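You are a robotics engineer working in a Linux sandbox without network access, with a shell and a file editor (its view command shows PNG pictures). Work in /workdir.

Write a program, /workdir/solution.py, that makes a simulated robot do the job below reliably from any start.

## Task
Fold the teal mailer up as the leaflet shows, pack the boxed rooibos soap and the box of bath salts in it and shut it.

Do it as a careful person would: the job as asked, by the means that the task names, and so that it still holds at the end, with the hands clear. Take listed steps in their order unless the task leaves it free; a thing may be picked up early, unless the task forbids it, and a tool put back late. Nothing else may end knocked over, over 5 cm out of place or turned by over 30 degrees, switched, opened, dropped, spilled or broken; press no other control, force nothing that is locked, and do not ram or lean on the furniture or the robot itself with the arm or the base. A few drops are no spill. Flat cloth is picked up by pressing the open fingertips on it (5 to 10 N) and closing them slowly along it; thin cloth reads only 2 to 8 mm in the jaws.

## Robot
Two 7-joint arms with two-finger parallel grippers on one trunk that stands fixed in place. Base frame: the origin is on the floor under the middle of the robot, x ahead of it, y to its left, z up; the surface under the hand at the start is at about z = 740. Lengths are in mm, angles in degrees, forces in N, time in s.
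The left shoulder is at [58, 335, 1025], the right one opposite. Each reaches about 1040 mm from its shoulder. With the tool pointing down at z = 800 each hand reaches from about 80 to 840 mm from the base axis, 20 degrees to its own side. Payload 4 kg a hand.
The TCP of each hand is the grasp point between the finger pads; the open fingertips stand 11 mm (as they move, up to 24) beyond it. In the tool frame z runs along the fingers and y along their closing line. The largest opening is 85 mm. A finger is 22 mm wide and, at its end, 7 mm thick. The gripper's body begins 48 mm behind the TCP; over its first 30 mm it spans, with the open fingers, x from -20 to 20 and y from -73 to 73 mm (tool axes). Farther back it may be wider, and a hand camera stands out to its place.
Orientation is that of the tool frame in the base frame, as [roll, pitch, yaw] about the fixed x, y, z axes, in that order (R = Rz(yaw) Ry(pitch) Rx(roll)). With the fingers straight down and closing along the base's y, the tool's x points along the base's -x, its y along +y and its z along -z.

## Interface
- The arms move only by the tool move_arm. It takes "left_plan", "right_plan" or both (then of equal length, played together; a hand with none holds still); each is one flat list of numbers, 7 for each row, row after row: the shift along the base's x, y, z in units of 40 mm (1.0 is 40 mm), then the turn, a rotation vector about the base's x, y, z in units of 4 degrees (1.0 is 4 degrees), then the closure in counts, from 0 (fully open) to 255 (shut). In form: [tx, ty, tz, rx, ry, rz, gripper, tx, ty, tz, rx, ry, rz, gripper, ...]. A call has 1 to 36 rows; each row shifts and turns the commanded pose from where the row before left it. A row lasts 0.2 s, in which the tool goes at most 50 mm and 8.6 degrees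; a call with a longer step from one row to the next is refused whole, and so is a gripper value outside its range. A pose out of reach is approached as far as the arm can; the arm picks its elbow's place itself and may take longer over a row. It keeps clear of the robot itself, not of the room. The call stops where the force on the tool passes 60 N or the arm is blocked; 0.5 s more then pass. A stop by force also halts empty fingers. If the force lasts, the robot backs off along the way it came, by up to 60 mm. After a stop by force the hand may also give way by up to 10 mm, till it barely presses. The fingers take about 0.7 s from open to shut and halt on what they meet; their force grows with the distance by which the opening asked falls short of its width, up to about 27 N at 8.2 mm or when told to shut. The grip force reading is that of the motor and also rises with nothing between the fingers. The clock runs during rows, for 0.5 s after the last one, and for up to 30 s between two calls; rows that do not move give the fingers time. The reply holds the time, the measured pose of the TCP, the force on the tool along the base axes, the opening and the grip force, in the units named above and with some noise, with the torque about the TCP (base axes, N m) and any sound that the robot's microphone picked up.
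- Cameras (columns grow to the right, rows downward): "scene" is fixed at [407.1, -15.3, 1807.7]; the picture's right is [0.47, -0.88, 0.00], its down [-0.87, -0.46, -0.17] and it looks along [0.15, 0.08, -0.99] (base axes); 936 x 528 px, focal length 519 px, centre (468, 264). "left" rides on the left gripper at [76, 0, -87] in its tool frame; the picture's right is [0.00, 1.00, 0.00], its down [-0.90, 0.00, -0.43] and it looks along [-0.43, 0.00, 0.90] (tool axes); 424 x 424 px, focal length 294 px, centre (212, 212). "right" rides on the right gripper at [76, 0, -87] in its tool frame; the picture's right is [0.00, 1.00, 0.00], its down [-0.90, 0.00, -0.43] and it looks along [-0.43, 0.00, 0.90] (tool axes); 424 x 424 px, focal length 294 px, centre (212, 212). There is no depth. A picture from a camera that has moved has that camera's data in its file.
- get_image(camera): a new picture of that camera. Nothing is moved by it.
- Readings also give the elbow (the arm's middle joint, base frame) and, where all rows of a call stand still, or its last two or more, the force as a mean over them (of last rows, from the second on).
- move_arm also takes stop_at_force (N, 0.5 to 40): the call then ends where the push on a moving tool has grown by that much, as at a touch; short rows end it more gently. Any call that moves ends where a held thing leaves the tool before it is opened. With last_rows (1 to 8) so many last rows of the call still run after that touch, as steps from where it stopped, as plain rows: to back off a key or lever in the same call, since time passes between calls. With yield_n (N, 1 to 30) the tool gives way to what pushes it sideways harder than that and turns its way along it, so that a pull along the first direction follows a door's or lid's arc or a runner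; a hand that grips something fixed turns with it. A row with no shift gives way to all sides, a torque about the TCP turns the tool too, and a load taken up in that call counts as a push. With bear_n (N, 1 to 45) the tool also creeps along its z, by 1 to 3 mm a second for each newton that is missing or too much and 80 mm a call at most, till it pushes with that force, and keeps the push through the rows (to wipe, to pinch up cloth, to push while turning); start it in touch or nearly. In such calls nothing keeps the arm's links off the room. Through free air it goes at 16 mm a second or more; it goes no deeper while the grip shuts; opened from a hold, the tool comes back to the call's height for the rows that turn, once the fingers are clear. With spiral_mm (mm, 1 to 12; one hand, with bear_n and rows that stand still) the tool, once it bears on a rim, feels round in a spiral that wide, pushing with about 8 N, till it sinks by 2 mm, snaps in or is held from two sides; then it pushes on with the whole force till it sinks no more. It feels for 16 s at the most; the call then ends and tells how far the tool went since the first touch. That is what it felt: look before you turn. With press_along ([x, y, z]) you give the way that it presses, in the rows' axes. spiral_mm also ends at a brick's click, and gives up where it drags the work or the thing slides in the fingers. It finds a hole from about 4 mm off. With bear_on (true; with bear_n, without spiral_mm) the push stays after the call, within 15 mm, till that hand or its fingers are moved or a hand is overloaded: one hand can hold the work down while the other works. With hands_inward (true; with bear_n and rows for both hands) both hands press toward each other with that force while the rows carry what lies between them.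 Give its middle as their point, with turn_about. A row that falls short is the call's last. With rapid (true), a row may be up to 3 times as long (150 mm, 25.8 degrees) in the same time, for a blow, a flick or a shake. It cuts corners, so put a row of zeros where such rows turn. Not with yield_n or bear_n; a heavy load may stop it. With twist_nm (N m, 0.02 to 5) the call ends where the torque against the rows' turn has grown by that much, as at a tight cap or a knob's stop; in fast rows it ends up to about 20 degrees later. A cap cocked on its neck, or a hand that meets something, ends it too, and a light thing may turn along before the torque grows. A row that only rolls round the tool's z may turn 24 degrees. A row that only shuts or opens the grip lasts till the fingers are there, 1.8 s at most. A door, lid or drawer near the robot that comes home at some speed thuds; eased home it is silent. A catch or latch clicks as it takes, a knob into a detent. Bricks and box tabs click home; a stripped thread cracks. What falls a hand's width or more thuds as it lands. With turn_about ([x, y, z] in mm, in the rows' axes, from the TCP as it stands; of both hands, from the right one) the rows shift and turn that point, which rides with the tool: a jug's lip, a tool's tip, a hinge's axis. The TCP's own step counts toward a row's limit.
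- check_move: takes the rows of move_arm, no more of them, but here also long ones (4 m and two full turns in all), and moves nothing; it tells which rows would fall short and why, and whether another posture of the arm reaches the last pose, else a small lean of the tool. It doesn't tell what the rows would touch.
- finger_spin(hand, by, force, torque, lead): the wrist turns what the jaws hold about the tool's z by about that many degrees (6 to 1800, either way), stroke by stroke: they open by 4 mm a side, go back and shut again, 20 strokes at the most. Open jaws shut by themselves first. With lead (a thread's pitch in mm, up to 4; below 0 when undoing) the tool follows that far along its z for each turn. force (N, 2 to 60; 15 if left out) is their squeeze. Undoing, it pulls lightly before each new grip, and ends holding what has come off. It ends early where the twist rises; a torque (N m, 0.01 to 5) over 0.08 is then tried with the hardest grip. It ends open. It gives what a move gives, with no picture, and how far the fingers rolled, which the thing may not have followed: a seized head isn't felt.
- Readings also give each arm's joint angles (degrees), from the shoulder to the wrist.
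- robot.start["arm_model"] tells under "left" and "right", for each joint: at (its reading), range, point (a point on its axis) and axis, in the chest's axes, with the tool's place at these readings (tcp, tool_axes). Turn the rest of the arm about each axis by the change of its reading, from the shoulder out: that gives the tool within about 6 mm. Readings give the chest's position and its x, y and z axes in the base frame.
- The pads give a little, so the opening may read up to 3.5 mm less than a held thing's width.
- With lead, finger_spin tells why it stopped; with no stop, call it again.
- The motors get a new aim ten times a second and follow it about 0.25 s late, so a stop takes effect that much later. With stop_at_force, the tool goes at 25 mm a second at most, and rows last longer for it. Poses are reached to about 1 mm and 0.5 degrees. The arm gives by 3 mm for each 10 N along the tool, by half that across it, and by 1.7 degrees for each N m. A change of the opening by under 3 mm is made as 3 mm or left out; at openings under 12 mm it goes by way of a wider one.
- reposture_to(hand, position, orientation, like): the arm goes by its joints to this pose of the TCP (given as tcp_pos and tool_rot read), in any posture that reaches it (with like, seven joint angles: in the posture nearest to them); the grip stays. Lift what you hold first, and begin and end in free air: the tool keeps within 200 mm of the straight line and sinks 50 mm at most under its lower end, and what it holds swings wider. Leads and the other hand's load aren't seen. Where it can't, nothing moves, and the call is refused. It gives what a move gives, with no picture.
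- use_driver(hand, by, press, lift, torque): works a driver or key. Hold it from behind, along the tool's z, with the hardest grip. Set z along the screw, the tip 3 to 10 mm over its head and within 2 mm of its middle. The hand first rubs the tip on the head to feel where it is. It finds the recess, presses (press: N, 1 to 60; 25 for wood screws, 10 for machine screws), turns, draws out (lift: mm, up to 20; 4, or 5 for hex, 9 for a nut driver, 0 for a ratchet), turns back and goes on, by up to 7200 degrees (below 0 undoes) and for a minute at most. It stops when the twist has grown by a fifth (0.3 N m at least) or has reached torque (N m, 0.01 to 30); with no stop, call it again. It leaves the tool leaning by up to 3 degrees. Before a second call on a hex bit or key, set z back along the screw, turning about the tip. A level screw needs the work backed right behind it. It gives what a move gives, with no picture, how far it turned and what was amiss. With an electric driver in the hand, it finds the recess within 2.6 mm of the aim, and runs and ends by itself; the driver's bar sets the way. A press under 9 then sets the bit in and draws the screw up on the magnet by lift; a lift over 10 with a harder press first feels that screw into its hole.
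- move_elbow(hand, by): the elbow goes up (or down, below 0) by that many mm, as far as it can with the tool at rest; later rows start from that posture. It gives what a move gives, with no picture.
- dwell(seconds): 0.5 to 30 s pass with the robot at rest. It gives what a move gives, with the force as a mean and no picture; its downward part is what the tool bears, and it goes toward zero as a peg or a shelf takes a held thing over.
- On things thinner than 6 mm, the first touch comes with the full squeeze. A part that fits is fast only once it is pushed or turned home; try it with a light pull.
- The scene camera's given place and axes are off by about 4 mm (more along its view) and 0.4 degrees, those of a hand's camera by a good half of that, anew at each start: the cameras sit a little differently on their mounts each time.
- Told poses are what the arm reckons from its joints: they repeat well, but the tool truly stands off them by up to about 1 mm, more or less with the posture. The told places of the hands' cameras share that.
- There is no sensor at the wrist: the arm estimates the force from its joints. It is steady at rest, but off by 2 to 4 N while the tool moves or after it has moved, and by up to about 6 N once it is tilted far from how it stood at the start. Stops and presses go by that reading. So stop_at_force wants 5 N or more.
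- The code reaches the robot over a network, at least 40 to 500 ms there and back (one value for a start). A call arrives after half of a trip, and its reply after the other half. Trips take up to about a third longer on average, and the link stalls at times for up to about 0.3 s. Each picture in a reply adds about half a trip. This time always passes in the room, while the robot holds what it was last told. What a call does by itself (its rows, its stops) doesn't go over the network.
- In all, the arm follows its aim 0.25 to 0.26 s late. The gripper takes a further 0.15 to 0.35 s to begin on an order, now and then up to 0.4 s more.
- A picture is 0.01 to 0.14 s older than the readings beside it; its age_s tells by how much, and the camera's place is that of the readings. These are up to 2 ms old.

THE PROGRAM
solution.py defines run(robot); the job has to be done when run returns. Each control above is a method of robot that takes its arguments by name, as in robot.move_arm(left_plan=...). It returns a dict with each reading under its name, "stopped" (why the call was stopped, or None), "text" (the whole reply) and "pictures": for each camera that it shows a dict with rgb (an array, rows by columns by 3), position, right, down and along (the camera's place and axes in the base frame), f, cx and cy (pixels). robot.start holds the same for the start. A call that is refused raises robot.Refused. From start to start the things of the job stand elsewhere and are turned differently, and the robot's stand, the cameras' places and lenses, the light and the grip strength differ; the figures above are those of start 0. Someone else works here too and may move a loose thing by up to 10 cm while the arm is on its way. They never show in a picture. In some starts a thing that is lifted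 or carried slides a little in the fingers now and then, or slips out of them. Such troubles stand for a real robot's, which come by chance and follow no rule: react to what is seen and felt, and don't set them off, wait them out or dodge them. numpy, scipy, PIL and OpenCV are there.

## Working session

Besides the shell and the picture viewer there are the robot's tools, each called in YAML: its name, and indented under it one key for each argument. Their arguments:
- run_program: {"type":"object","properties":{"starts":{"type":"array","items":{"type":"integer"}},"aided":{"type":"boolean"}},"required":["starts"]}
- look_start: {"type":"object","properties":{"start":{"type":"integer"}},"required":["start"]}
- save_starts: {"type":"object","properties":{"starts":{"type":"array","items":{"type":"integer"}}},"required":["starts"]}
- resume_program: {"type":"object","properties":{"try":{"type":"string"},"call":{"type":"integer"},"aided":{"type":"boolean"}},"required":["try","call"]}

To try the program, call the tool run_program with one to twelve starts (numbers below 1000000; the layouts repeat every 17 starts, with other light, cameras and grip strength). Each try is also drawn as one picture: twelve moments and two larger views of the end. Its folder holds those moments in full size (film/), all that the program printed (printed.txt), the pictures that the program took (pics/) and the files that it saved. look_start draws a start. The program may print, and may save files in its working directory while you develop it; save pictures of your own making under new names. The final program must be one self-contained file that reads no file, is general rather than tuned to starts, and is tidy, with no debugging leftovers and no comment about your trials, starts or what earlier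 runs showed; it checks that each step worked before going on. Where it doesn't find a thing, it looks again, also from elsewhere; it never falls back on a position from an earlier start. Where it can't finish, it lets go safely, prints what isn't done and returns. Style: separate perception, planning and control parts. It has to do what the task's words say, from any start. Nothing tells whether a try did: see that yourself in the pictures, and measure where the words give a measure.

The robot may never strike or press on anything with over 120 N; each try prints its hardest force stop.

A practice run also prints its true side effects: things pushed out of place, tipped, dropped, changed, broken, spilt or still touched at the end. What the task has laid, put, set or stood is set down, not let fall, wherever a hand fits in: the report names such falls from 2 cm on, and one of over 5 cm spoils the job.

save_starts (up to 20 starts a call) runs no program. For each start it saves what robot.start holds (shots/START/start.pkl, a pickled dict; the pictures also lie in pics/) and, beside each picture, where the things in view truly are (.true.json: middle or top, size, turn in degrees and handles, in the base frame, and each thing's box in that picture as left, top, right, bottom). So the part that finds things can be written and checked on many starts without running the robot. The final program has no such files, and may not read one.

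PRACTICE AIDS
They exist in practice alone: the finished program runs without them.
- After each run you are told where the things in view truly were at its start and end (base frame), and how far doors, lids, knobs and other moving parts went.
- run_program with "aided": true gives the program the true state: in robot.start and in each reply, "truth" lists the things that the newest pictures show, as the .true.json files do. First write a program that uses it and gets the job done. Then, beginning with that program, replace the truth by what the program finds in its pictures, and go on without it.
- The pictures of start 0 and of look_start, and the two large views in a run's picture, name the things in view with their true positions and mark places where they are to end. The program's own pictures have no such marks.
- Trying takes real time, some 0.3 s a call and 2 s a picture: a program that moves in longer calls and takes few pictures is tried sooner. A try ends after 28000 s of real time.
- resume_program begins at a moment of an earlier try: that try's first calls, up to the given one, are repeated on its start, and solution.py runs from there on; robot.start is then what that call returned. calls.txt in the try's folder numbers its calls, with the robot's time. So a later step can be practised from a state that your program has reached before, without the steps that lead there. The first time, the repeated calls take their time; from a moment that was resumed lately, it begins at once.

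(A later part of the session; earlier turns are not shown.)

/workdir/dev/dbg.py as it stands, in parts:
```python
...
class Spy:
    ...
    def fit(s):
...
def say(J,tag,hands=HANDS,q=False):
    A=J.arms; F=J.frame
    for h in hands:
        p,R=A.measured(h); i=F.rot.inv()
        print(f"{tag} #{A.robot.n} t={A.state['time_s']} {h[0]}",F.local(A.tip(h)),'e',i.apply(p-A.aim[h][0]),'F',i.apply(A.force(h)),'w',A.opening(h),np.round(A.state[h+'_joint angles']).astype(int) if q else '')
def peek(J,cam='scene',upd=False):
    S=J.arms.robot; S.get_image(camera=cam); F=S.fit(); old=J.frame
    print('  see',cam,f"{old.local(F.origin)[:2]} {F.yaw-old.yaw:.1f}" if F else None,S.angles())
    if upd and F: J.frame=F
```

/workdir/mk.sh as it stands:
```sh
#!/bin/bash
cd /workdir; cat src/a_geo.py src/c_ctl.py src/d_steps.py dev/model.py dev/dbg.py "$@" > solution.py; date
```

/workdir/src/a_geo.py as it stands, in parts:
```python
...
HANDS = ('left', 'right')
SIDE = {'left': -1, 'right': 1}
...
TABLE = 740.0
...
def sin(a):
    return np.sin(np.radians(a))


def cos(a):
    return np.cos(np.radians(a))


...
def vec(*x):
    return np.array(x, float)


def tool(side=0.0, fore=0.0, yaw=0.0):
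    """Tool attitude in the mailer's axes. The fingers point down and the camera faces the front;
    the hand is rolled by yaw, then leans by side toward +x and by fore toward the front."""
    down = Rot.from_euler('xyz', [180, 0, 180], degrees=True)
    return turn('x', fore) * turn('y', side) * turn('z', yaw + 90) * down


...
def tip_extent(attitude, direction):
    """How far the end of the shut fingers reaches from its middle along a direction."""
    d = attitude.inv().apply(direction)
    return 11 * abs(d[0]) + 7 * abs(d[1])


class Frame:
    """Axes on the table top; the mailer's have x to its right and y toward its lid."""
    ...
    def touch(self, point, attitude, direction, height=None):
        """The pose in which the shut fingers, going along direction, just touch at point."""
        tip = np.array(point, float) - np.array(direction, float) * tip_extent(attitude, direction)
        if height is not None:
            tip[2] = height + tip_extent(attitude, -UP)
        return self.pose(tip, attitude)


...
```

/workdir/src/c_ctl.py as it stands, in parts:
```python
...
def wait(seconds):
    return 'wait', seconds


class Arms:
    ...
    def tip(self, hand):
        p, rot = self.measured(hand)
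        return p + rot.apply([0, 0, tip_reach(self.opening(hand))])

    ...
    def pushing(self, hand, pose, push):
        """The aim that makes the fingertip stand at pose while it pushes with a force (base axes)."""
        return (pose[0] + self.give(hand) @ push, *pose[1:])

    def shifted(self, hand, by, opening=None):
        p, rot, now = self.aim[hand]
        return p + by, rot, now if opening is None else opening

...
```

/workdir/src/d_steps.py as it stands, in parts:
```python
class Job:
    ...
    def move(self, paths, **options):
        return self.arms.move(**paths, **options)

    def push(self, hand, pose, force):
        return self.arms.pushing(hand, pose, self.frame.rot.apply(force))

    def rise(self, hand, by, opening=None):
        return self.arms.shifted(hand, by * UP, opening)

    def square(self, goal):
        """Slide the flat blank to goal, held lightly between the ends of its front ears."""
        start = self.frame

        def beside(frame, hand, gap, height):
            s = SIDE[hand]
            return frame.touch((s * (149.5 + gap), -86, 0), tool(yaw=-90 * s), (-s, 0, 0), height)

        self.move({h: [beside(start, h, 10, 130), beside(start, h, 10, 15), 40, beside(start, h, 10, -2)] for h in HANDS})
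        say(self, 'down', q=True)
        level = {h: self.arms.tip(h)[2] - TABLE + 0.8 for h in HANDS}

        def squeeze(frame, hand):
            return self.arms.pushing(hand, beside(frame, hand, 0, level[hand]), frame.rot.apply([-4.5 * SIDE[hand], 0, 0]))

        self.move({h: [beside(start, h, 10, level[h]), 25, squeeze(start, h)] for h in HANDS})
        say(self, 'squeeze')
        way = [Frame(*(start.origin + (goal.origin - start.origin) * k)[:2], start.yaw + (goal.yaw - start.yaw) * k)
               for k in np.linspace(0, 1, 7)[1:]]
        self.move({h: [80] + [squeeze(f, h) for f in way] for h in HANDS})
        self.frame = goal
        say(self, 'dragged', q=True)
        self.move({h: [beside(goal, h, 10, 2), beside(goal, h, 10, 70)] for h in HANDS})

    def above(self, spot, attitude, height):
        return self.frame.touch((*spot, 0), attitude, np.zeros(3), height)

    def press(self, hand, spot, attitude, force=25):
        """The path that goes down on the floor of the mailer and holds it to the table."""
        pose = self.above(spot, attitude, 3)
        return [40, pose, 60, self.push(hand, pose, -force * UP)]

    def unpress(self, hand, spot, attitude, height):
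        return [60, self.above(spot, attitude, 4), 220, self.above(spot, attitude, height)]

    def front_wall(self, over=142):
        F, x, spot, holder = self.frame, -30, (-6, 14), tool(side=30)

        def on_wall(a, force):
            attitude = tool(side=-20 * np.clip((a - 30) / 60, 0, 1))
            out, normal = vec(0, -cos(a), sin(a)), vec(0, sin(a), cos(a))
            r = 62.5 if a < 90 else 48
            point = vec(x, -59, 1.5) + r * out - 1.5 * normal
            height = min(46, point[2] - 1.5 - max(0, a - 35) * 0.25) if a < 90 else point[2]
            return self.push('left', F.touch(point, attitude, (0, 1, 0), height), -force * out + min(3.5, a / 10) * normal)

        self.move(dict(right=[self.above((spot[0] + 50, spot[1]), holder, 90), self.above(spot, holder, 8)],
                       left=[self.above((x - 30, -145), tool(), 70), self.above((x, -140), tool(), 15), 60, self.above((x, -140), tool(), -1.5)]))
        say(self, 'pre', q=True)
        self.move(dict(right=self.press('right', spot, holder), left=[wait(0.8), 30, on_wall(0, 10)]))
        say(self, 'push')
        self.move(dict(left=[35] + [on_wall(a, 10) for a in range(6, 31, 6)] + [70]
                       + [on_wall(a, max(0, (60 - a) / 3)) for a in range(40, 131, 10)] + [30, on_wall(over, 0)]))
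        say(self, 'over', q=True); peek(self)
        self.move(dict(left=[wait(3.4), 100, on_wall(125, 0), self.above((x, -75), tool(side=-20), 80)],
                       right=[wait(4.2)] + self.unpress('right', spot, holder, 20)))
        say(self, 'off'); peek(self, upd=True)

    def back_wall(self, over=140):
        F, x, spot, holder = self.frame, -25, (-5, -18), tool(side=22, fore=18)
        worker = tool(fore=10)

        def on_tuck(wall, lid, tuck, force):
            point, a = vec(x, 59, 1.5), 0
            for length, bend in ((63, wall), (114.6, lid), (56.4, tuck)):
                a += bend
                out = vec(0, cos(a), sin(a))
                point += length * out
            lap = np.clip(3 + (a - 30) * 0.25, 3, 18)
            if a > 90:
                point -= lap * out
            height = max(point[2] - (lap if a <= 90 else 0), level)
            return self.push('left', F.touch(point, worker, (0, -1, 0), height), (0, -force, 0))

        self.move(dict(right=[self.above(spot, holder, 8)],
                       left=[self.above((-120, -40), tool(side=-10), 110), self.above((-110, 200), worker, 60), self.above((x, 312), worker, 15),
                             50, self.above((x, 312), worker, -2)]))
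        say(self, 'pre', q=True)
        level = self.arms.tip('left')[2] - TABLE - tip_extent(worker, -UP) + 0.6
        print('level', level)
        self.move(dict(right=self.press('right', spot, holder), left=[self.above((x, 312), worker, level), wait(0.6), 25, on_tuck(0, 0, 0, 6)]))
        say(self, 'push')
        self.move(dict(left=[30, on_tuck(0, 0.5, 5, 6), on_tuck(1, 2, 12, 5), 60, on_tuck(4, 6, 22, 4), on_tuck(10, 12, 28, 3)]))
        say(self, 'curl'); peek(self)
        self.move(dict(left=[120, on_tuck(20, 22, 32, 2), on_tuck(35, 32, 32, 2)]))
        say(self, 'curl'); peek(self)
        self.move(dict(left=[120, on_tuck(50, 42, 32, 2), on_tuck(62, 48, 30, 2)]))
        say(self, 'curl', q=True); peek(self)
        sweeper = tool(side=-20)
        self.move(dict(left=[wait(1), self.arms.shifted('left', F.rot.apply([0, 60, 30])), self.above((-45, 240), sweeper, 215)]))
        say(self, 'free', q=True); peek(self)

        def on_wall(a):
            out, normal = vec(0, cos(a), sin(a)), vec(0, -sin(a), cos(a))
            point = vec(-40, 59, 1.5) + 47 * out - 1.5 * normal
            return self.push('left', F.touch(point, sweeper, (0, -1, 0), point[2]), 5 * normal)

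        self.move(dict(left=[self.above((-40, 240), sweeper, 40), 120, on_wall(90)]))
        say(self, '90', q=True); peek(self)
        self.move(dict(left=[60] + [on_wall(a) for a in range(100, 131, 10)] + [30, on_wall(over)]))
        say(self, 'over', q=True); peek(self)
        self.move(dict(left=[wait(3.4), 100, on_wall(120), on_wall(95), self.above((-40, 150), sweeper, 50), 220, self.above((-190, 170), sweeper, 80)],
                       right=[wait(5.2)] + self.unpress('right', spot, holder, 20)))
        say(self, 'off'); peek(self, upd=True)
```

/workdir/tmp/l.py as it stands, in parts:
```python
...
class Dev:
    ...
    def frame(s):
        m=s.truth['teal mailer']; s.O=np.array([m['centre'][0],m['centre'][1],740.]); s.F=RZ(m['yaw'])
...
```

View /workdir/runs/014_start0/film.png

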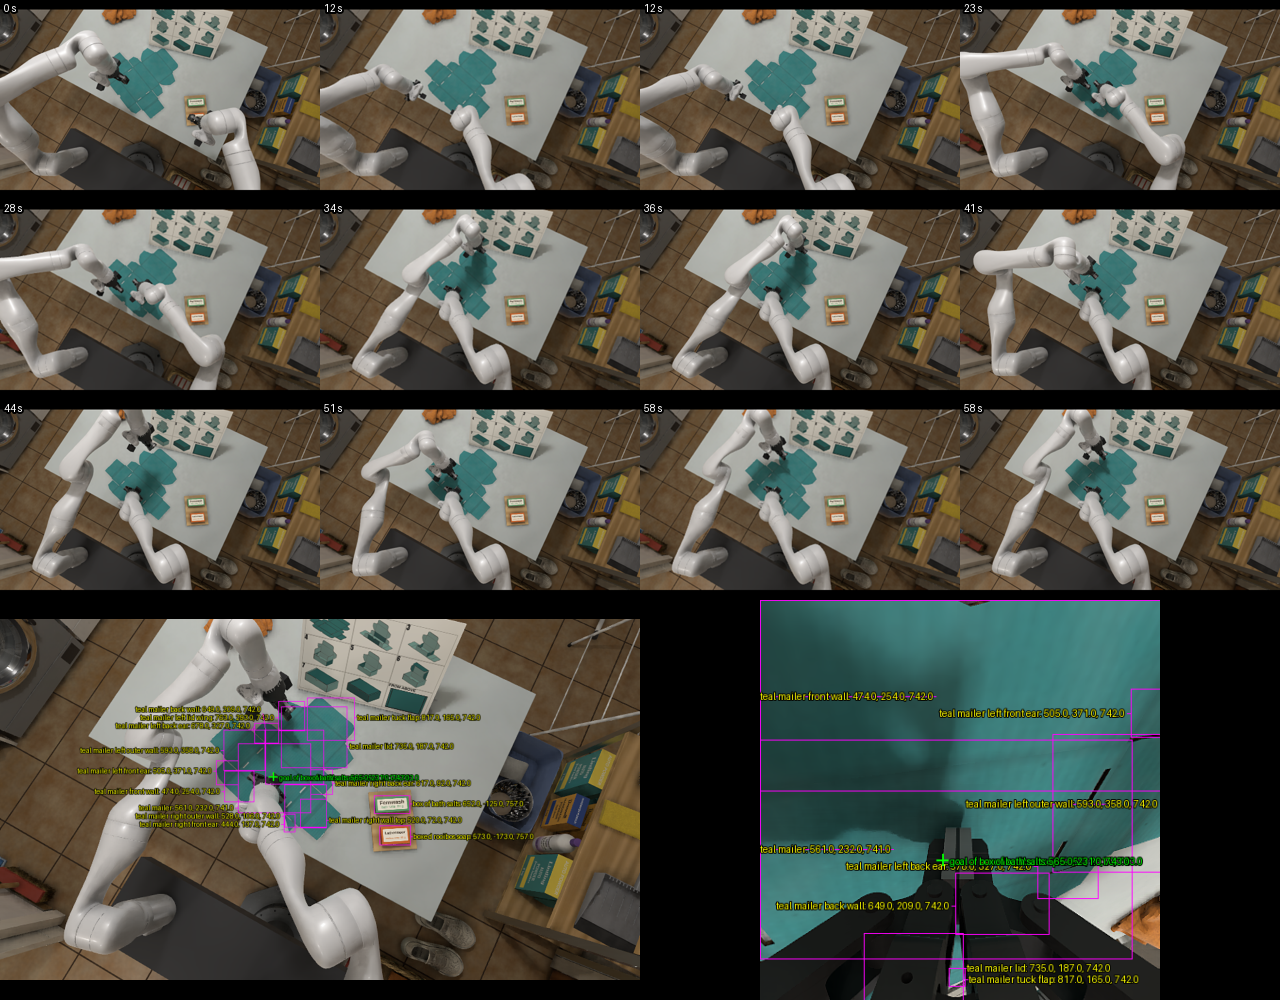

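```bash
cd /workdir; cat runs/007_start0/printed.txt | cut -c1-190; sed -n '/^def run/,$p' runs/007_start0/solution.py; for r in 003 004 005 006; do echo == $r; sed -n '/^def run/,$p' runs/${r}_start0/solution.py | cut -c1-220 | head -40; done
```

```text
l t=31.8 l tcp [19.7 34.6 30.6] err [ 1.   0.5 -0.2] rerr 0.2 F [-0.8 -0.9  1.7] op 0.0 19.9
bear t=33.7 l tcp [18.8 35.2 28.2] err [0. 0. 0.] rerr 0.0 F [-1.1 -8.1 26. ] op 0.0 17.2
r t=37.2 r tcp [  29.4 -138.5   23.8] err [-0.6  0.5  1. ] rerr 0.3 F [-0.1  0.6  0.8] op 0.0 19.9
pre t=39.4 r tcp [  28.9 -130.6   23.9] err [-1.1 -4.1  1.1] rerr 0.6 F [ 0.  -5.   2.4] op 0.0 16.9
L t=39.4 l tcp [18.3 37.3 28.2] err [-0.5  2.1  0. ] rerr 0.4 F [ 0.6 -4.9 24.7] op 0.0 16.5
  see right [0.3 1.8 1. ] yaw -1 tilt 0 bw=0 fw=0 lbe=0 lfe=0 low=0 lid=-0 rbe=0 rfe=0 riw=-0 rlw=0 row=0 rwt=-0
arc3 t=41.1 r tcp [  29.4 -130.3   24.9] err [-0.6 -3.9 -1.2] rerr 0.6 F [ 0.3 -4.4 -0.5] op 0.0 17.3
  see right [-0.1  2.7  1. ] yaw 0 tilt 0 bw=0 fw=1 lbe=0 lfe=0 low=0 lid=-0 rbe=0 rfe=0 riw=-0 rlw=0 row=0 rwt=-0
arc6 t=42.8 r tcp [  29.  -130.    27.8] err [-1.  -3.8 -1.5] rerr 0.6 F [ 0.8 -4.1 -1.9] op 0.0 16.8
  see right [-0.1  2.7  1. ] yaw 0 tilt 0 bw=0 fw=4 lbe=0 lfe=0 low=0 lid=-0 rbe=0 rfe=0 riw=-0 rlw=0 row=0 rwt=-0
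arc12 t=44.4 r tcp [  29.2 -124.7   35.3] err [-0.8  0.4 -0.5] rerr 0.4 F [ 0.3 -0.3 -0.3] op 0.0 19.9
  see right [-0.1  2.7  1. ] yaw 0 tilt 0 bw=0 fw=0 lbe=0 lfe=0 low=0 lid=-0 rbe=0 rfe=0 riw=-0 rlw=0 row=0 rwt=-0
L t=44.4 l tcp [18.4 37.9 28.3] err [-0.4  2.7  0.1] rerr 0.4 F [ 0.7 -3.7 24. ] op 0.0 16.7
off t=46.5 r tcp [  29.1 -150.2   74.1] err [-0.9 -0.2  0.1] rerr 0.2 F [ 0.5  1.  -1.3] op 0.0 19.9
  see right [-0.1  2.7  1. ] yaw 0 tilt 0 bw=0 fw=0 lbe=0 lfe=0 low=0 lid=-0 rbe=0 rfe=0 riw=-0 rlw=0 row=0 rwt=-0
r t=51.8 r tcp [  29.3 -138.2   23.8] err [-0.7  0.8  1. ] rerr 0.3 F [ 0.3 -1.9  1.2] op 0.0 19.3
pre t=54.4 r tcp [  28.7 -129.2   23.7] err [-1.3 -8.7  0.9] rerr 0.9 F [  0.5 -11.6   3.3] op 0.0 16.8
L t=54.4 l tcp [18.4 38.3 28.2] err [-0.5  3.1  0. ] rerr 0.6 F [ 0.6 -2.2 22.6] op 0.0 16.6
  see right [-0.5  3.6  1. ] yaw 0 tilt 0 bw=0 fw=0 lbe=0 lfe=0 low=0 lid=0 rbe=0 rfe=0 riw=-0 rlw=0 row=0 rwt=-0
arc3 t=56.1 r tcp [  29.  -127.8   24.3] err [-1.  -7.4 -1.8] rerr 0.8 F [ 0.8 -9.6 -1.1] op 0.0 17.4
  see right [0.  4.9 1. ] yaw 0 tilt 0 bw=0 fw=1 lbe=0 lfe=0 low=0 lid=0 rbe=0 rfe=0 riw=-0 rlw=0 row=0 rwt=-0
arc6 t=57.7 r tcp [  29.2 -127.4   26.5] err [-0.8 -7.3 -2.8] rerr 1.0 F [ 1.3 -9.1 -0.4] op 0.0 16.7
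  see right [0.  4.9 1. ] yaw 0 tilt 0 bw=0 fw=3 lbe=0 lfe=0 low=0 lid=0 rbe=0 rfe=0 riw=-0 rlw=0 row=0 rwt=-0
arc12 t=59.4 r tcp [  29.2 -126.9   32.2] err [-0.8 -7.7 -3.6] rerr 1.0 F [ 1.1 -9.2 -1.2] op 0.0 17.6
  see right [0.  4.9 1. ] yaw 0 tilt 0 bw=0 fw=8 lbe=0 lfe=0 low=0 lid=0 rbe=0 rfe=0 riw=-0 rlw=0 row=0 rwt=-0
arc25 t=61.0 r tcp [  29.7 -123.1   45.8] err [-0.3 -8.4 -3.4] rerr 1.0 F [  1.4 -10.6  -2.4] op 0.0 17.3
  see right [0.  4.9 1. ] yaw 0 tilt 0 bw=0 fw=21 lbe=0 lfe=0 low=0 lid=0 rbe=0 rfe=0 riw=-0 rlw=0 row=0 rwt=-0
arc45 t=63.4 r tcp [  29.1 -110.1   67.3] err [-0.9 -7.9  0.3] rerr 0.9 F [ 0.2 -9.2  3.6] op 0.0 16.7
  see right [-0.4  5.8  1. ] yaw 0 tilt 0 bw=0 fw=44 lbe=0 lfe=0 low=0 lid=-0 rbe=0 rfe=0 riw=-0 rlw=0 row=0 rwt=-0
L t=63.4 l tcp [18.3 40.4 28.2] err [-0.5  5.1  0. ] rerr 1.1 F [-0.4  0.9 24.6] op 0.0 16.9
off t=65.7 r tcp [  28.6 -149.4   74.5] err [-1.4  0.6  0.5] rerr 0.2 F [ 1.4 -0.   1.3] op 0.0 19.7
  see right [-0.4  5.8  1. ] yaw 0 tilt 0 bw=0 fw=17 lbe=0 lfe=0 low=0 lid=-0 rbe=0 rfe=0 riw=-0 rlw=0 row=0 rwt=-0
def run(robot):
    d=Dev(robot,{'left':255,'right':255}); d.setframe(577.5,259,-113.5)
    RR=tool(270,0,0); RL=tool(180,30,160); X=30
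    d.move(left=[d.wp((-50,20,20),RL,255,24),d.wp((X,30,20),RL,255,24),d.wp((X,30,10),RL,255,24)],v=60,say='l')
    d.move(left=[(None,None,None)]*6,bear_n=25,bear_on=True,press_along=[0,0,-1],say='bear')
    Y=d.F.apply([0,1,0])
    for b in (6,12):
        d.move(right=[d.wp((X,-142,8),RR,255,24)],v=20); d.sync('right')
        d.move(right=[d.wp((X,-139,-1.2),RR,255,24)],v=20,say='r')
        d.move(right=[d.wp((X,-132.5+b,-1.2),RR,255,24)],v=10,say='pre'); d.say('L',['left'])
        d.look('right')
        def pt(a):
            a=np.radians(a); r=62.5
            return d.wp((X,-132.5+b+r-r*np.cos(a),-1.2+r*np.sin(a)),RR,255,24)
        for a0,a1 in((0,3),(3,6),(6,12),(12,25),(25,45)):
            d.move(right=[pt(a) for a in np.linspace(a0,a1,5)[1:]],v=20,say='arc%d'%a1); d.look('right')
            if a1>3 and d.truth['teal mailer front wall']['now']<1.5: break
        d.say('L',['left'])
        d.move(right=[d.wp((X,-150,50),RR,255,24)],v=40,say='off'); d.look('right')
        if d.truth['teal mailer front wall']['now']>3: break
== 003
def run(robot):
    d=Dev(robot); d.frame(); print(type(robot.start['truth']))
    look=lambda p:d.wp(p,tool(90,25,90),0)
    for p in [(0,40,260),(-130,-10,110),(0,-50,110),(130,-10,110),(0,180,150)]:
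        d.move(left=[look(p)],say='m'); d.look('left')
    d.move(left=[((700,140,950),RY(-30)*DOWN,0),((780,140,930),RZ(10)*RY(-40)*DOWN,0)],say='leaf'); d.look('left')
    d.move(left=[((500,60,900),RZ(-90)*RY(0)*DOWN,255)],right=[((500,-150,900),RZ(90)*RY(-55)*DOWN,0)],say='g'); d.look('right')
    d.move(left=[((500,60,900),RZ(0)*RY(0)*DOWN,255)],say='g'); d.look('right')
    d.move(right=[((500,-150,900),RZ(90)*RY(-55)*DOWN,0)],left=[((500,60,900),RZ(0)*RY(0)*DOWN,255)],say='g'); d.look('left')
    d.look('scene')
== 004
def run(robot):
    d=Dev(robot); d.frame()
    RL=tool(180,30,150); RR=tool(270,0,0)
    rep(d,'left',d.wp((-50,20,100),RL,tip=24))
    rep(d,'right',d.wp((55,-140,100),RR,tip=24))
    d.move(left=[d.wp((-50,20,20),RL,255,24)],right=[d.wp((55,-140,12),RR,255,24)],v=80,say='a')
    d.move(left=[d.wp((-50,20,-5),RL,255,24)],v=20,stop_at_force=10,say='lt')
    d.r=robot.dwell(seconds=1); d.say('dw')
    d.move(right=[d.wp((55,-140,-5),RR,255,24)],v=10,stop_at_force=5,say='rt')
    d.r=robot.dwell(seconds=1); d.say('dw')
    for k in range(5):
        p=d.cmd['right'][0]+[0,0,0.3]
        d.move(right=[(p,None,None)],say='up')
    d.look('right'); d.look('left'); d.look('scene')
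== 005
def run(robot):
    d=Dev(robot,{'left':255,'right':255}); d.setframe(577.5,259,-113.5)
    RR=tool(270,0,0)
    d.move(left=[(None,None,None)]*6,bear_n=12,bear_on=True,press_along=[0,0,-1],say='bear')
    d.move(right=[d.wp((55,-139,0.3),RR,255,24)],v=10,say='r')
    d.move(right=[d.wp((55,-128,0.3),RR,255,24)],v=10,stop_at_force=5,say='edge')
    y0=d.L(d.cmd['right'][0])[1]; d.look('right')
    def pt(a,bias):
        r=62.5-bias; a=np.radians(a)
        return d.wp((55,y0+62.5-r*np.cos(a),0.3+r*np.sin(a)),RR,255,24)
    d.move(right=[pt(0,1.2)],v=10,say='pre'); d.say('L',['left'])
    for a0,a1 in((0,10),(10,25),(25,45)):
        d.move(right=[pt(a,1.5) for a in np.linspace(a0,a1,6)[1:]],v=20,say='arc%d'%a1); d.look('right')
    d.say('L',['left'])
    d.move(right=[d.wp((55,-150,50),RR,255,24)],v=40,say='off'); d.look('right')
    d.look('left')
== 006
def run(robot):
    d=Dev(robot,{'left':255,'right':255}); d.setframe(577.5,259,-113.5)
    RR=tool(270,0,0); RL=tool(180,30,160); X=30
    d.move(left=[d.wp((-50,20,20),RL,255,24),d.wp((X,30,20),RL,255,24),d.wp((X,30,10),RL,255,24)],v=60,say='l')
    d.move(left=[(None,None,None)]*6,bear_n=25,bear_on=True,press_along=[0,0,-1],say='bear')
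    Y=list(map(float,d.F.apply([0,1,0])))
    for f in (8,14):
        d.move(right=[d.wp((X,-142,8),RR,255,24),d.wp((X,-139,-0.7),RR,255,24)],v=20,say='r')
        d.move(right=[(None,None,None)]*5,bear_n=f,press_along=Y,say='edge')
        d.look('right')
        for dz,v in ((3,3),(7,5),(10,8),(15,10)):
            d.move(right=[(d.cmd['right'][0]+[0,0,dz],None,None)],v=v,bear_n=f,press_along=Y,stop_at_force=30,say='up')
            d.look('right')
            if d.truth['teal mailer front wall']['now']<1.5: break
        d.say('L',['left'])
        d.move(right=[d.wp((X,-150,50),RR,255,24)],v=40,say='off'); d.look('right')
        if d.truth['teal mailer front wall']['now']>3: break
```

```bash
cd /workdir; python3 - <<'E'
s=open('src/d_steps.py').read()
s=s.replace("""        level = {h: self.arms.tip(h)[2] - TABLE + 0.8 for h in HANDS}
""","""        level = {h: self.arms.tip(h)[2] - TABLE for h in HANDS}
""")
s=s.replace("frame.rot.apply([-4.5 * SIDE[hand], 0, 0]))","frame.rot.apply([-6.5 * SIDE[hand], 0, -3]))")
s=s.replace("self.move({h: [beside(start, h, 10, level[h]), 25, squeeze(start, h)] for h in HANDS})","self.move({h: [25, squeeze(start, h)] for h in HANDS})")
s=s.replace("""        self.move({h: [80] + [squeeze(f, h) for f in way] for h in HANDS})
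""","""        self.move({h: [60] + [squeeze(f, h) for f in way[:3]] for h in HANDS})
        self.frame = way[2]; say(self, 'half'); peek(self)
        self.move({h: [60] + [squeeze(f, h) for f in way[3:]] for h in HANDS})
""")
s=s.replace("force=25)","force=32)")
s=s.replace("height = min(46, point[2] - 1.5 - max(0, a - 35) * 0.25) if a < 90 else point[2]","height = min(46, point[2] - 1.0 - max(0, a - 35) * 0.25) if a < 90 else point[2]")
s=s.replace("min(3.5, a / 10) * normal","min(3, a / 3) * normal")
s=s.replace("left=[wait(0.8), 30, on_wall(0, 10)]","left=[wait(0.8), 30, on_wall(0, 13)]")
s=s.replace("[35] + [on_wall(a, 10) for a in range(6, 31, 6)] + [70]","[12, on_wall(3, 13), 30] + [on_wall(a, 12) for a in range(6, 31, 6)] + [70]")
a=s.index("    def back_wall")
s=s[:a]+'''    def back_wall(self, over=140):
        F, x, spot, holder = self.frame, -25, (-5, -18), tool(side=22, fore=18)
        worker = tool(fore=9, yaw=25)

        def on_tuck(wall, force):
            point, a = vec(x, 59, 1.5), 0
            for length, bend in ((63, wall), (114.6, min(10, wall * 0.7)), (56.4, min(6, wall * 0.5))):
                a += bend
                out = vec(0, cos(a), sin(a))
                point += length * out
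            lap = np.clip(2.5 + (a - 30) * 0.3, 2.5, 20)
            if a > 90:
                point -= lap * out
            pose = F.touch(point, worker, (0, -1, 0), point[2] - (lap if a <= 90 else 0))
            return self.push('left', pose, (0, -force * cos(wall), -force * sin(wall) + min(1, wall / 5)))

        self.move(dict(right=[self.above(spot, holder, 8)],
                       left=[self.above((-120, -40), tool(side=-10), 110), self.above((-110, 200), worker, 60), self.above((x, 302 + 11), worker, 15),
                             50, self.above((x, 313), worker, -2)]))
        say(self, 'pre', q=True)
        self.move(dict(right=self.press('right', spot, holder), left=[wait(0.8), 25, on_tuck(0, 10)]))
        say(self, 'push')
        self.move(dict(left=[12, on_tuck(0.7, 10), 30, on_tuck(2, 9), 60, on_tuck(5, 8), on_tuck(10, 7)]))
        say(self, 'curl'); peek(self)
        self.move(dict(left=[120] + [on_tuck(a, 6) for a in range(15, 41, 5)]))
        say(self, 'curl'); peek(self)
        self.move(dict(left=[140] + [on_tuck(a, max(0, (65 - a) / 5)) for a in range(45, 96, 10)]))
        say(self, 'curl', q=True); peek(self)
        sweeper = tool(side=-15, yaw=20)
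        self.move(dict(left=[wait(1), self.arms.shifted('left', F.rot.apply([0, 60, 30])), self.above((-45, 240), tool(side=-10, fore=10, yaw=25), 215)]))
        say(self, 'free', q=True); peek(self)

        def on_wall(a):
            out, normal = vec(0, cos(a), sin(a)), vec(0, -sin(a), cos(a))
            point = vec(-40, 59, 1.5) + 47 * out - 1.5 * normal
            return self.push('left', F.touch(point, sweeper, (0, -1, 0), point[2]), 5 * normal)

        self.move(dict(left=[self.above((-40, 240), tool(side=-10, fore=5, yaw=25), 40), 120, on_wall(90)]))
        say(self, '90', q=True); peek(self)
        self.move(dict(left=[60] + [on_wall(a) for a in range(100, 131, 10)] + [30, on_wall(over)]))
        say(self, 'over', q=True); peek(self)
        self.move(dict(left=[wait(3.4), 100, on_wall(120), on_wall(95), self.above((-40, 150), sweeper, 50), 220, self.above((-190, 170), sweeper, 80)],
                       right=[wait(5.2)] + self.unpress('right', spot, holder, 20)))
        say(self, 'off'); peek(self, upd=True)
'''
open('src/d_steps.py','w').write(s)
E
cat > dev/e7.py <<'E'
FAKE=None
def run(robot):
    S=Spy(robot); J=Job(S); J.frame=Frame(*FAKE[2:5]) if FAKE else S.fit()
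    J.move({h:[J.rise(h,0,0)] for h in HANDS})
    J.square(Frame(*(FAKE[:2] if FAKE else (505,230)),-90)); peek(J,upd=True)
    if J.frame.origin[0]>520: return
    J.front_wall()
    J.back_wall()
E
./mk.sh dev/e7.py; python3 dev/fake.py 0 505 230 577 259 -113
```

```text
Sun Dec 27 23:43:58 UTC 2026
time 59.2
```

run_program:
  starts: [0]
  aided: true

```text
start 0: the program ran to its end; ended at 14 s after 8 calls; force stops 0; side effects: none; picture: runs/015_start0/film.png
truly, at the start (base frame, mm): teal mailer middle [577.0, 259.0, 741.0], turned -113.0 degrees; boxed rooibos soap middle [573.0, -173.0, 757.0], turned -58.0 degrees; teal mailer inside top [581.0, 257.0, 743.0], turned -113.0 degrees; box of bath salts middle [652.0, -125.0, 757.0], turned -58.0 degrees; teal mailer front wall middle [494.0, 295.0, 741.0], turned to 0.0 degrees (shut 90.0, open 0.0); toiletries board middle [612.0, -149.0, 744.0], turned -58.0 degrees; teal mailer left front ear middle [544.0, 405.0, 741.0], turned to -0.0 degrees (shut 90.0, open 0.0); teal mailer right front ear middle [447.0, 183.0, 741.0], turned to -0.0 degrees (shut 90.0, open 0.0); teal mailer left outer wall middle [629.0, 378.0, 741.0], turned to -0.0 degrees (shut 90.0, open 0.0); teal mailer right outer wall middle [525.0, 139.0, 741.0], turned to -0.0 degrees (shut 90.0, open 0.0); teal mailer back wall middle [660.0, 222.0, 741.0], turned to -0.0 degrees (shut 90.0, open 0.0); teal mailer left wall top middle [643.0, 410.0, 741.0], turned to 0.0 degrees (shut 90.0, open 0.0); teal mailer right wall top middle [512.0, 107.0, 741.0], turned to 0.0 degrees (shut 90.0, open 0.0); teal mailer left back ear middle [707.0, 334.0, 741.0], turned to 0.0 degrees (shut 90.0, open 0.0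); teal mailer right back ear middle [611.0, 112.0, 741.0], turned to 0.0 degrees (shut 90.0, open 0.0); teal mailer left inner wall middle [657.0, 441.0, 741.0], turned to 0.0 degrees (shut 90.0, open 0.0)
truly, at the end (base frame, mm): teal mailer middle [535.0, 225.0, 742.0], turned -96.0 degrees; boxed rooibos soap middle [573.0, -173.0, 757.0], turned -58.0 degrees; teal mailer inside top [539.0, 224.0, 743.0], turned -96.0 degrees; box of bath salts middle [652.0, -125.0, 757.0], turned -58.0 degrees; teal mailer right front ear middle [433.0, 115.0, 742.0], turned to 0.1 degrees (shut 90.0, open 0.0); teal mailer left front ear middle [460.0, 355.0, 742.0], turned to 0.0 degrees (shut 90.0, open 0.0); teal mailer right wall top middle [517.0, 61.0, 742.0], turned to -0.0 degrees (shut 90.0, open 0.0); teal mailer right inner wall middle [513.0, 27.0, 742.0], turned to -0.0 degrees (shut 90.0, open 0.0); teal mailer right outer wall middle [521.0, 96.0, 742.0], turned to 0.0 degrees (shut 90.0, open 0.0); teal mailer left wall top middle [554.0, 389.0, 742.0], turned to 0.0 degrees (shut 90.0, open 0.0); teal mailer left outer wall middle [550.0, 354.0, 742.0], turned to 0.0 degrees (shut 90.0, open 0.0); teal mailer left inner wall middle [558.0, 423.0, 742.0], turned to -0.0 degrees (shut 90.0, open 0.0); teal mailer front wall middle [446.0, 235.0, 742.0], turned to 0.0 degrees (shut 90.0, open 0.0); teal mailer right back ear middle [610.0, 94.0, 742.0], turned to 0.0 degrees (shut 90.0, open 0.0); teal mailer left back ear middle [638.0, 335.0, 742.0], turned to 0.0 degrees (shut 90.0, open 0.0); teal mailer back wall middle [625.0, 215.0, 742.0], turned to -0.0 degrees (shut 90.0, open 0.0)
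truly, parts that move: teal mailer front wall turns from 90 (shut) to 0 (open) degrees: 0 at the start, 0 to 0 on the way, 0 at the end; teal mailer left front ear turns from 90 (shut) to 0 (open) degrees: -0 at the start, -0 to 0.1 on the way, 0 at the end; teal mailer right front ear turns from 90 (shut) to 0 (open) degrees: -0 at the start, -0 to 0.1 on the way, 0.1 at the end; teal mailer left outer wall turns from 90 (shut) to 0 (open) degrees: -0 at the start, -0 to -0 on the way, 0 at the end; teal mailer right outer wall turns from 90 (shut) to 0 (open) degrees: -0 at the start, -0 to -0 on the way, 0 at the end; teal mailer back wall turns from 90 (shut) to 0 (open) degrees: -0 at the start, -0 to -0 on the way, -0 at the end; teal mailer left wall top turns from 90 (shut) to 0 (open) degrees: 0 at the start, 0 to 0 on the way, 0 at the end; teal mailer right wall top turns from 90 (shut) to 0 (open) degrees: 0 at the start, 0 to 0 on the way, -0 at the end
down #2 t=6.3 l [-170.3  -86.3   -0.3] e [ 0.2 -0.3  1.7] F [-1.  -2.2  4.9] w 0.0 [-29  51 -26  90  29  46 104]
down #2 t=6.3 r [170.8 -86.1  -0.5] e [ 0.4 -0.2  1.5] F [ 2.  -0.9  3.5] w 0.0 [ 46  56 -11  72  12  53   7]
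squeeze #3 t=7.8 l [-162.5  -85.7   -0.3] e [-6.9  0.6  2.5] F [-10.7  -0.2   3.4] w 0.0 
squeeze #3 t=7.8 r [159.4 -85.8  -0.2] e [3.  0.5 0.7] F [ 7.6 -0.5  3.4] w 0.0 
half #4 t=10.2 l [-160.9  -85.2   -0.3] e [-5.2  1.   2.2] F [-8.5  2.3  4.4] w 0.0 
half #4 t=10.2 r [160.8 -85.3  -0.2] e [4.4 1.4 0.9] F [ 7.2 -0.7  3.1] w 0.0 
  see scene [1.5 8.9] -0.9 
dragged #6 t=12.9 l [-156.8  -84.9   -0.5] e [-0.5  1.2  1.5] F [-3.   1.1  7.6] w 0.0 [-21  37 -16 122  26  23  74]
dragged #6 t=12.9 r [155.7 -86.8  -0.3] e [-0.1 -0.1  0.9] F [-0.2  0.  -1.8] w 0.0 [ 39  51 -17  86  18  46  27]
  see scene [ 5.1 30.3] -6.5
```

```bash
cd /workdir; python3 - <<'E'
s=open('src/d_steps.py').read()
a=s.index("    def square"); b=s.index("    def above")
s=s[:a]+'''    def square(self, goal):
        """Slide the flat blank to goal, caged by a fingertip in each of two opposite inside corners."""
        start = self.frame
        slant = -1 if start.yaw > -90 else 1

        def corner(frame, hand, gap, height, force=0):
            s = SIDE[hand]
            attitude = tool(side=8 * s, yaw=-90 * s)
            x = s * (149.5 + gap + tip_extent(attitude, vec(1, 0, 0)))
            y = s * slant * (60 + gap + tip_extent(attitude, vec(0, 1, 0)))
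            pose = frame.touch((x, y, 0), attitude, np.zeros(3), height)
            return self.arms.pushing(hand, pose, frame.rot.apply(force * vec(-s, -s * slant * 0.7, -0.7)))

        self.move({h: [corner(start, h, 8, 130), corner(start, h, 8, 15), 40, corner(start, h, 8, -1.5)] for h in HANDS})
        say(self, 'down', q=True)
        way = [Frame(*(start.origin + (goal.origin - start.origin) * k)[:2], start.yaw + (goal.yaw - start.yaw) * k)
               for k in np.linspace(0, 1, 7)]
        self.move({h: [25, corner(start, h, 0, 0, 3.5), 60] + [corner(f, h, 0, 0, 3.5) for f in way[1:]] for h in HANDS})
        self.frame = goal
        say(self, 'dragged', q=True)
        self.move({h: [corner(goal, h, 6, 0), corner(goal, h, 8, 70)] for h in HANDS})

'''+s[b:]
open('src/d_steps.py','w').write(s)
E
./mk.sh dev/e7.py; python3 dev/fake.py 0 505 230 577 259 -113;  python3 dev/fake.py 1 440 180 508 151 -143;  python3 dev/fake.py 8 510 270 611 171 -33
```

```text
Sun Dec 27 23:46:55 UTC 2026
time 57.400000000000006
  !! front_wall:227 left short 0 margin J4=6 [  0  38 -36 139  67  23  85]
  !! front_wall:230 left short 0 margin J4=6 [ -4  40 -40 136  66  27  88]
  !! front_wall:232 left short 0 margin J4=9 [-35  47 -53 123  37  26 140]
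time 59.400000000000006
  !! square:196 right short 578 margin J4=0 [ 36 104 -38   2  35 117 147]
  !! square:200 right short 584 margin J4=0 [ 25  58 -38  83  38  46  17]
time 60.00000000000001
```

run_program:
  starts: [0]
  aided: true

```text
start 0: the program ran to its end; ended at 62 s after 27 calls; force stops 0; side effects: none; picture: runs/016_start0/film.png
truly, at the start (base frame, mm): teal mailer middle [577.0, 259.0, 741.0], turned -113.0 degrees; boxed rooibos soap middle [573.0, -173.0, 757.0], turned -58.0 degrees; teal mailer inside top [581.0, 257.0, 743.0], turned -113.0 degrees; box of bath salts middle [652.0, -125.0, 757.0], turned -58.0 degrees; teal mailer front wall middle [494.0, 295.0, 741.0], turned to 0.0 degrees (shut 90.0, open 0.0); toiletries board middle [612.0, -149.0, 744.0], turned -58.0 degrees; teal mailer left front ear middle [544.0, 405.0, 741.0], turned to -0.0 degrees (shut 90.0, open 0.0); teal mailer right front ear middle [447.0, 183.0, 741.0], turned to -0.0 degrees (shut 90.0, open 0.0); teal mailer left outer wall middle [629.0, 378.0, 741.0], turned to -0.0 degrees (shut 90.0, open 0.0); teal mailer right outer wall middle [525.0, 139.0, 741.0], turned to -0.0 degrees (shut 90.0, open 0.0); teal mailer back wall middle [660.0, 222.0, 741.0], turned to -0.0 degrees (shut 90.0, open 0.0); teal mailer left wall top middle [643.0, 410.0, 741.0], turned to 0.0 degrees (shut 90.0, open 0.0); teal mailer right wall top middle [512.0, 107.0, 741.0], turned to 0.0 degrees (shut 90.0, open 0.0); teal mailer left back ear middle [707.0, 334.0, 741.0], turned to 0.0 degrees (shut 90.0, open 0.0); teal mailer right back ear middle [611.0, 112.0, 741.0], turned to 0.0 degrees (shut 90.0, open 0.0); teal mailer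 left inner wall middle [657.0, 441.0, 741.0], turned to 0.0 degrees (shut 90.0, open 0.0)
truly, at the end (base frame, mm): teal mailer middle [514.0, 244.0, 742.0], turned -95.0 degrees; boxed rooibos soap middle [573.0, -173.0, 757.0], turned -58.0 degrees; teal mailer inside top [518.0, 244.0, 743.0], turned -95.0 degrees; box of bath salts middle [652.0, -125.0, 757.0], turned -58.0 degrees; teal mailer front wall middle [448.0, 250.0, 772.0], turned to 77.6 degrees (shut 90.0, open 0.0); teal mailer back wall middle [604.0, 236.0, 741.0], turned to -0.0 degrees (shut 90.0, open 0.0); teal mailer right front ear middle [437.0, 129.0, 771.0], turned to -0.9 degrees (shut 90.0, open 0.0); teal mailer left lid wing middle [702.0, 338.0, 749.0], turned to 0.0 degrees (shut 90.0, open 0.0); teal mailer left front ear middle [459.0, 371.0, 771.0], turned to -0.9 degrees (shut 90.0, open 0.0); teal mailer right outer wall middle [502.0, 115.0, 742.0], turned to 0.0 degrees (shut 90.0, open 0.0); teal mailer left outer wall middle [525.0, 374.0, 742.0], turned to 0.0 degrees (shut 90.0, open 0.0); teal mailer left back ear middle [613.0, 357.0, 742.0], turned to 0.2 degrees (shut 90.0, open 0.0); teal mailer right wall top middle [499.0, 80.0, 742.0], turned to 0.2 degrees (shut 90.0, open 0.0); teal mailer right back ear middle [592.0, 116.0, 742.0], turned to 0.1 degrees (shut 90.0, open 0.0); teal mailer left wall top middle [528.0, 408.0, 742.0], turned to -0.0 degrees (shut 90.0, open 0.0); teal mailer left inner wall middle [531.0, 442.0, 742.0], turned to -0.0 degrees (shut 90.0, open 0.0)
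truly, parts that move: teal mailer front wall turns from 90 (shut) to 0 (open) degrees: 0 at the start, -0.1 to 136.7 on the way, 77.6 at the end; teal mailer left front ear turns from 90 (shut) to 0 (open) degrees: -0 at the start, -3.5 to 0.2 on the way, -0.9 at the end; teal mailer right front ear turns from 90 (shut) to 0 (open) degrees: -0 at the start, -3.5 to 0.1 on the way, -0.9 at the end; teal mailer left outer wall turns from 90 (shut) to 0 (open) degrees: -0 at the start, -0 to 0.2 on the way, 0 at the end; teal mailer right outer wall turns from 90 (shut) to 0 (open) degrees: -0 at the start, -0 to 0.2 on the way, 0 at the end; teal mailer back wall turns from 90 (shut) to 0 (open) degrees: -0 at the start, -0 to 7.5 on the way, -0 at the end; teal mailer left wall top turns from 90 (shut) to 0 (open) degrees: 0 at the start, 0 to 0 on the way, -0 at the end; teal mailer right wall top turns from 90 (shut) to 0 (open) degrees: 0 at the start, 0 to 0.2 on the way, 0.2 at the end
 [-28.3 -33.9  35.7] e [ 1.5 -1.8  1.9] F [-0.  -6.5  6.3] w 0.0 [-43  55 -58 107  36  44 157]
over #8 t=23.3 r [-5.1 14.3  3.2] e [-6.5  5.7 24.1] F [-1.4  0.4 27.7] w 0.0 [ 22  69 -44  69  35  29 114]
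  see scene [0.1 1.5] -0.4 fw=137 lfe=-4 rfe=-4
off #10 t=29.3 l [-28.6 -75.2  81.7] e [ 1.4 -0.2 -0.7] F [ 0.  -1.7  0. ] w 0.0 
off #10 t=29.3 r [-5.6 13.6 22.4] e [ 0.4 -0.3 -1.1] F [-0.7 -2.5  0. ] w 0.0 
  see scene [0.5 1.2] -0.3 fw=78
pre #12 t=33.3 l [-23.7 313.1   1.4] e [1.3 0.1 1.4] F [ 1.1 -2.5  3.4] w 0.0 [  1  80 -40  20  41  75 145]
pre #12 t=33.3 r [ -5.2 -18.7  13.1] e [-0.1 -0.5 -0.7] F [ 0.2 -1.   0.8] w 0.0 [ 45  57 -18  79  45  23  88]
push #13 t=35.4 l [-24.  305.1   1.5] e [0.3 4.7 3. ] F [1.3 9.4 1.7] w 0.0 
push #13 t=35.4 r [ -4.8 -18.6   6.1] e [-8.7  2.5 24.6] F [-1.7 -2.1 27.6] w 0.0 
curl #14 t=37.8 l [-24.8 294.4  65.1] e [-0.2  2.7  0.5] F [-1.   5.4 -0.6] w 0.0 
curl #14 t=37.8 r [ -4.9 -19.1   6. ] e [-8.8  2.  24.5] F [-1.9 -2.5 27.4] w 0.0 
  see scene [-0.  -0.5] 0.2 bw=8 fw=78 lid=10 tf=4
curl #16 t=40.2 l [-23.6 222.  164.7] e [ 1.1 -0.1 -0.1] F [-0.3  1.4 -0.5] w 0.0 
curl #16 t=40.2 r [ -4.9 -19.1   6. ] e [-8.8  2.  24.5] F [-1.5 -2.7 27.7] w 0.0 
  see scene [-0.  -0.5] 0.2 fw=78 lid=8
curl #18 t=44.1 l [-23.9  24.  211.1] e [ 1.2  0.2 -0.7] F [-1.5 -1.1  0.7] w 0.0 [-26  30 -52  94  29  61 127]
curl #18 t=44.1 r [ -4.9 -19.1   6. ] e [-8.8  2.  24.5] F [-1.7 -2.7 27.5] w 0.0 [ 47  56 -14  81  47  18  85]
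  see scene [-0.  -0.5] 0.2 fw=78 lid=8
free #20 t=48.0 l [-45.  240.4 217.1] e [ 0.1  0.5 -0.4] F [-0.4 -2.3 -0.1] w 0.0 [-12  58 -48  36  31  84 147]
free #20 t=48.0 r [ -4.9 -19.1   6. ] e [-8.8  2.  24.5] F [-1.7 -2.7 27.7] w 0.0 [ 47  56 -14  81  47  18  85]
  see scene [-0.  -0.5] 0.2 fw=78 lid=8
90 #22 t=51.8 l [-39.2  71.2  48.7] e [ 0.7  0.5 -1.8] F [-0.5 -1.2 -0.1] w 0.0 [-30  57 -50  84  31  56 142]
90 #22 t=51.8 r [ -4.9 -19.1   6. ] e [-8.8  2.  24.5] F [-1.8 -2.7 27.7] w 0.0 [ 47  56 -14  81  47  18  85]
  see scene [-0.  -0.5] 0.2 fw=78 lid=8
over #24 t=53.9 l [-39.5  34.2  31.7] e [ 0.6  0.5 -0.9] F [-0.7 -0.5  2.1] w 0.0 [-32  56 -50  93  32  50 140]
over #24 t=53.9 r [ -4.9 -19.1   6. ] e [-8.8  2.  24.5] F [-1.8 -2.6 27.7] w 0.0 [ 47  56 -14  81  47  18  85]
  see scene [-0.  -0.5] 0.2 fw=78 lid=8
off #26 t=61.5 l [-189.6  169.6   82.4] e [ 0.4 -0.5 -0.3] F [-0.9 -0.8  1.1] w 0.0 
off #26 t=61.5 r [ -4.5 -18.4  25.4] e [ 0.5 -0.4 -0.4] F [-0.4 -0.6  0.1] w 0.0 
  see scene [ 0.2 -0.4] 0.2 fw=78
```

```bash
cd /workdir; head -12 runs/016_start0/printed.txt | cut -c1-200
```

```text
down #2 t=6.3 l [-168.   -75.     1.1] e [ 0.4 -0.1  1.1] F [-0.5 -2.4  5.3] w 0.0 [-33  56 -30  82  23  54 112]
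down #2 t=6.3 r [168.5  75.2   1. ] e [0.3 0.2 1. ] F [ 1.6 -1.1  3.7] w 0.0 [ 30  59 -12  66   8  49  26]
dragged #3 t=11.2 l [-157.6  -64.1    3.6] e [-0.1  1.5  3.1] F [-2.1  1.9  8.4] w 0.0 [-33  41 -25 116  17  28  88]
dragged #3 t=11.2 r [157.6  63.8   1.2] e [ 0.  -0.1  1.5] F [-1.  -0.7  4.2] w 0.0 [ 26  60 -20  64  13  53  47]
  see scene [-14.8   7.8] -4.9 
pre #6 t=16.5 l [ -28.8 -141.1   -2.1] e [ 1.1 -1.  -0.6] F [ 1.4 -2.9  1.3] w 0.0 [-19  40 -37 130  56  28 121]
pre #6 t=16.5 r [-6.1 13.2 10.6] e [-0.1 -0.7 -0.9] F [-1.8 -1.   0.1] w 0.0 [ 23  69 -45  67  34  34 115]
push #7 t=18.6 l [ -28.5 -131.7   -0.6] e [ 0.  -7.5 -1. ] F [ -1.  -13.5   0.4] w 0.0 
push #7 t=18.6 r [-5.1 13.8  3.2] e [-6.5  5.2 24.1] F [-1.4  0.1 27.6] w 0.0 
over #8 t=23.3 l [-28.3 -33.9  35.7] e [ 1.5 -1.8  1.9] F [-0.  -6.5  6.3] w 0.0 [-43  55 -58 107  36  44 157]
over #8 t=23.3 r [-5.1 14.3  3.2] e [-6.5  5.7 24.1] F [-1.4  0.4 27.7] w 0.0 [ 22  69 -44  69  35  29 114]
  see scene [0.1 1.5] -0.4 fw=137 lfe=-4 rfe=-4
```

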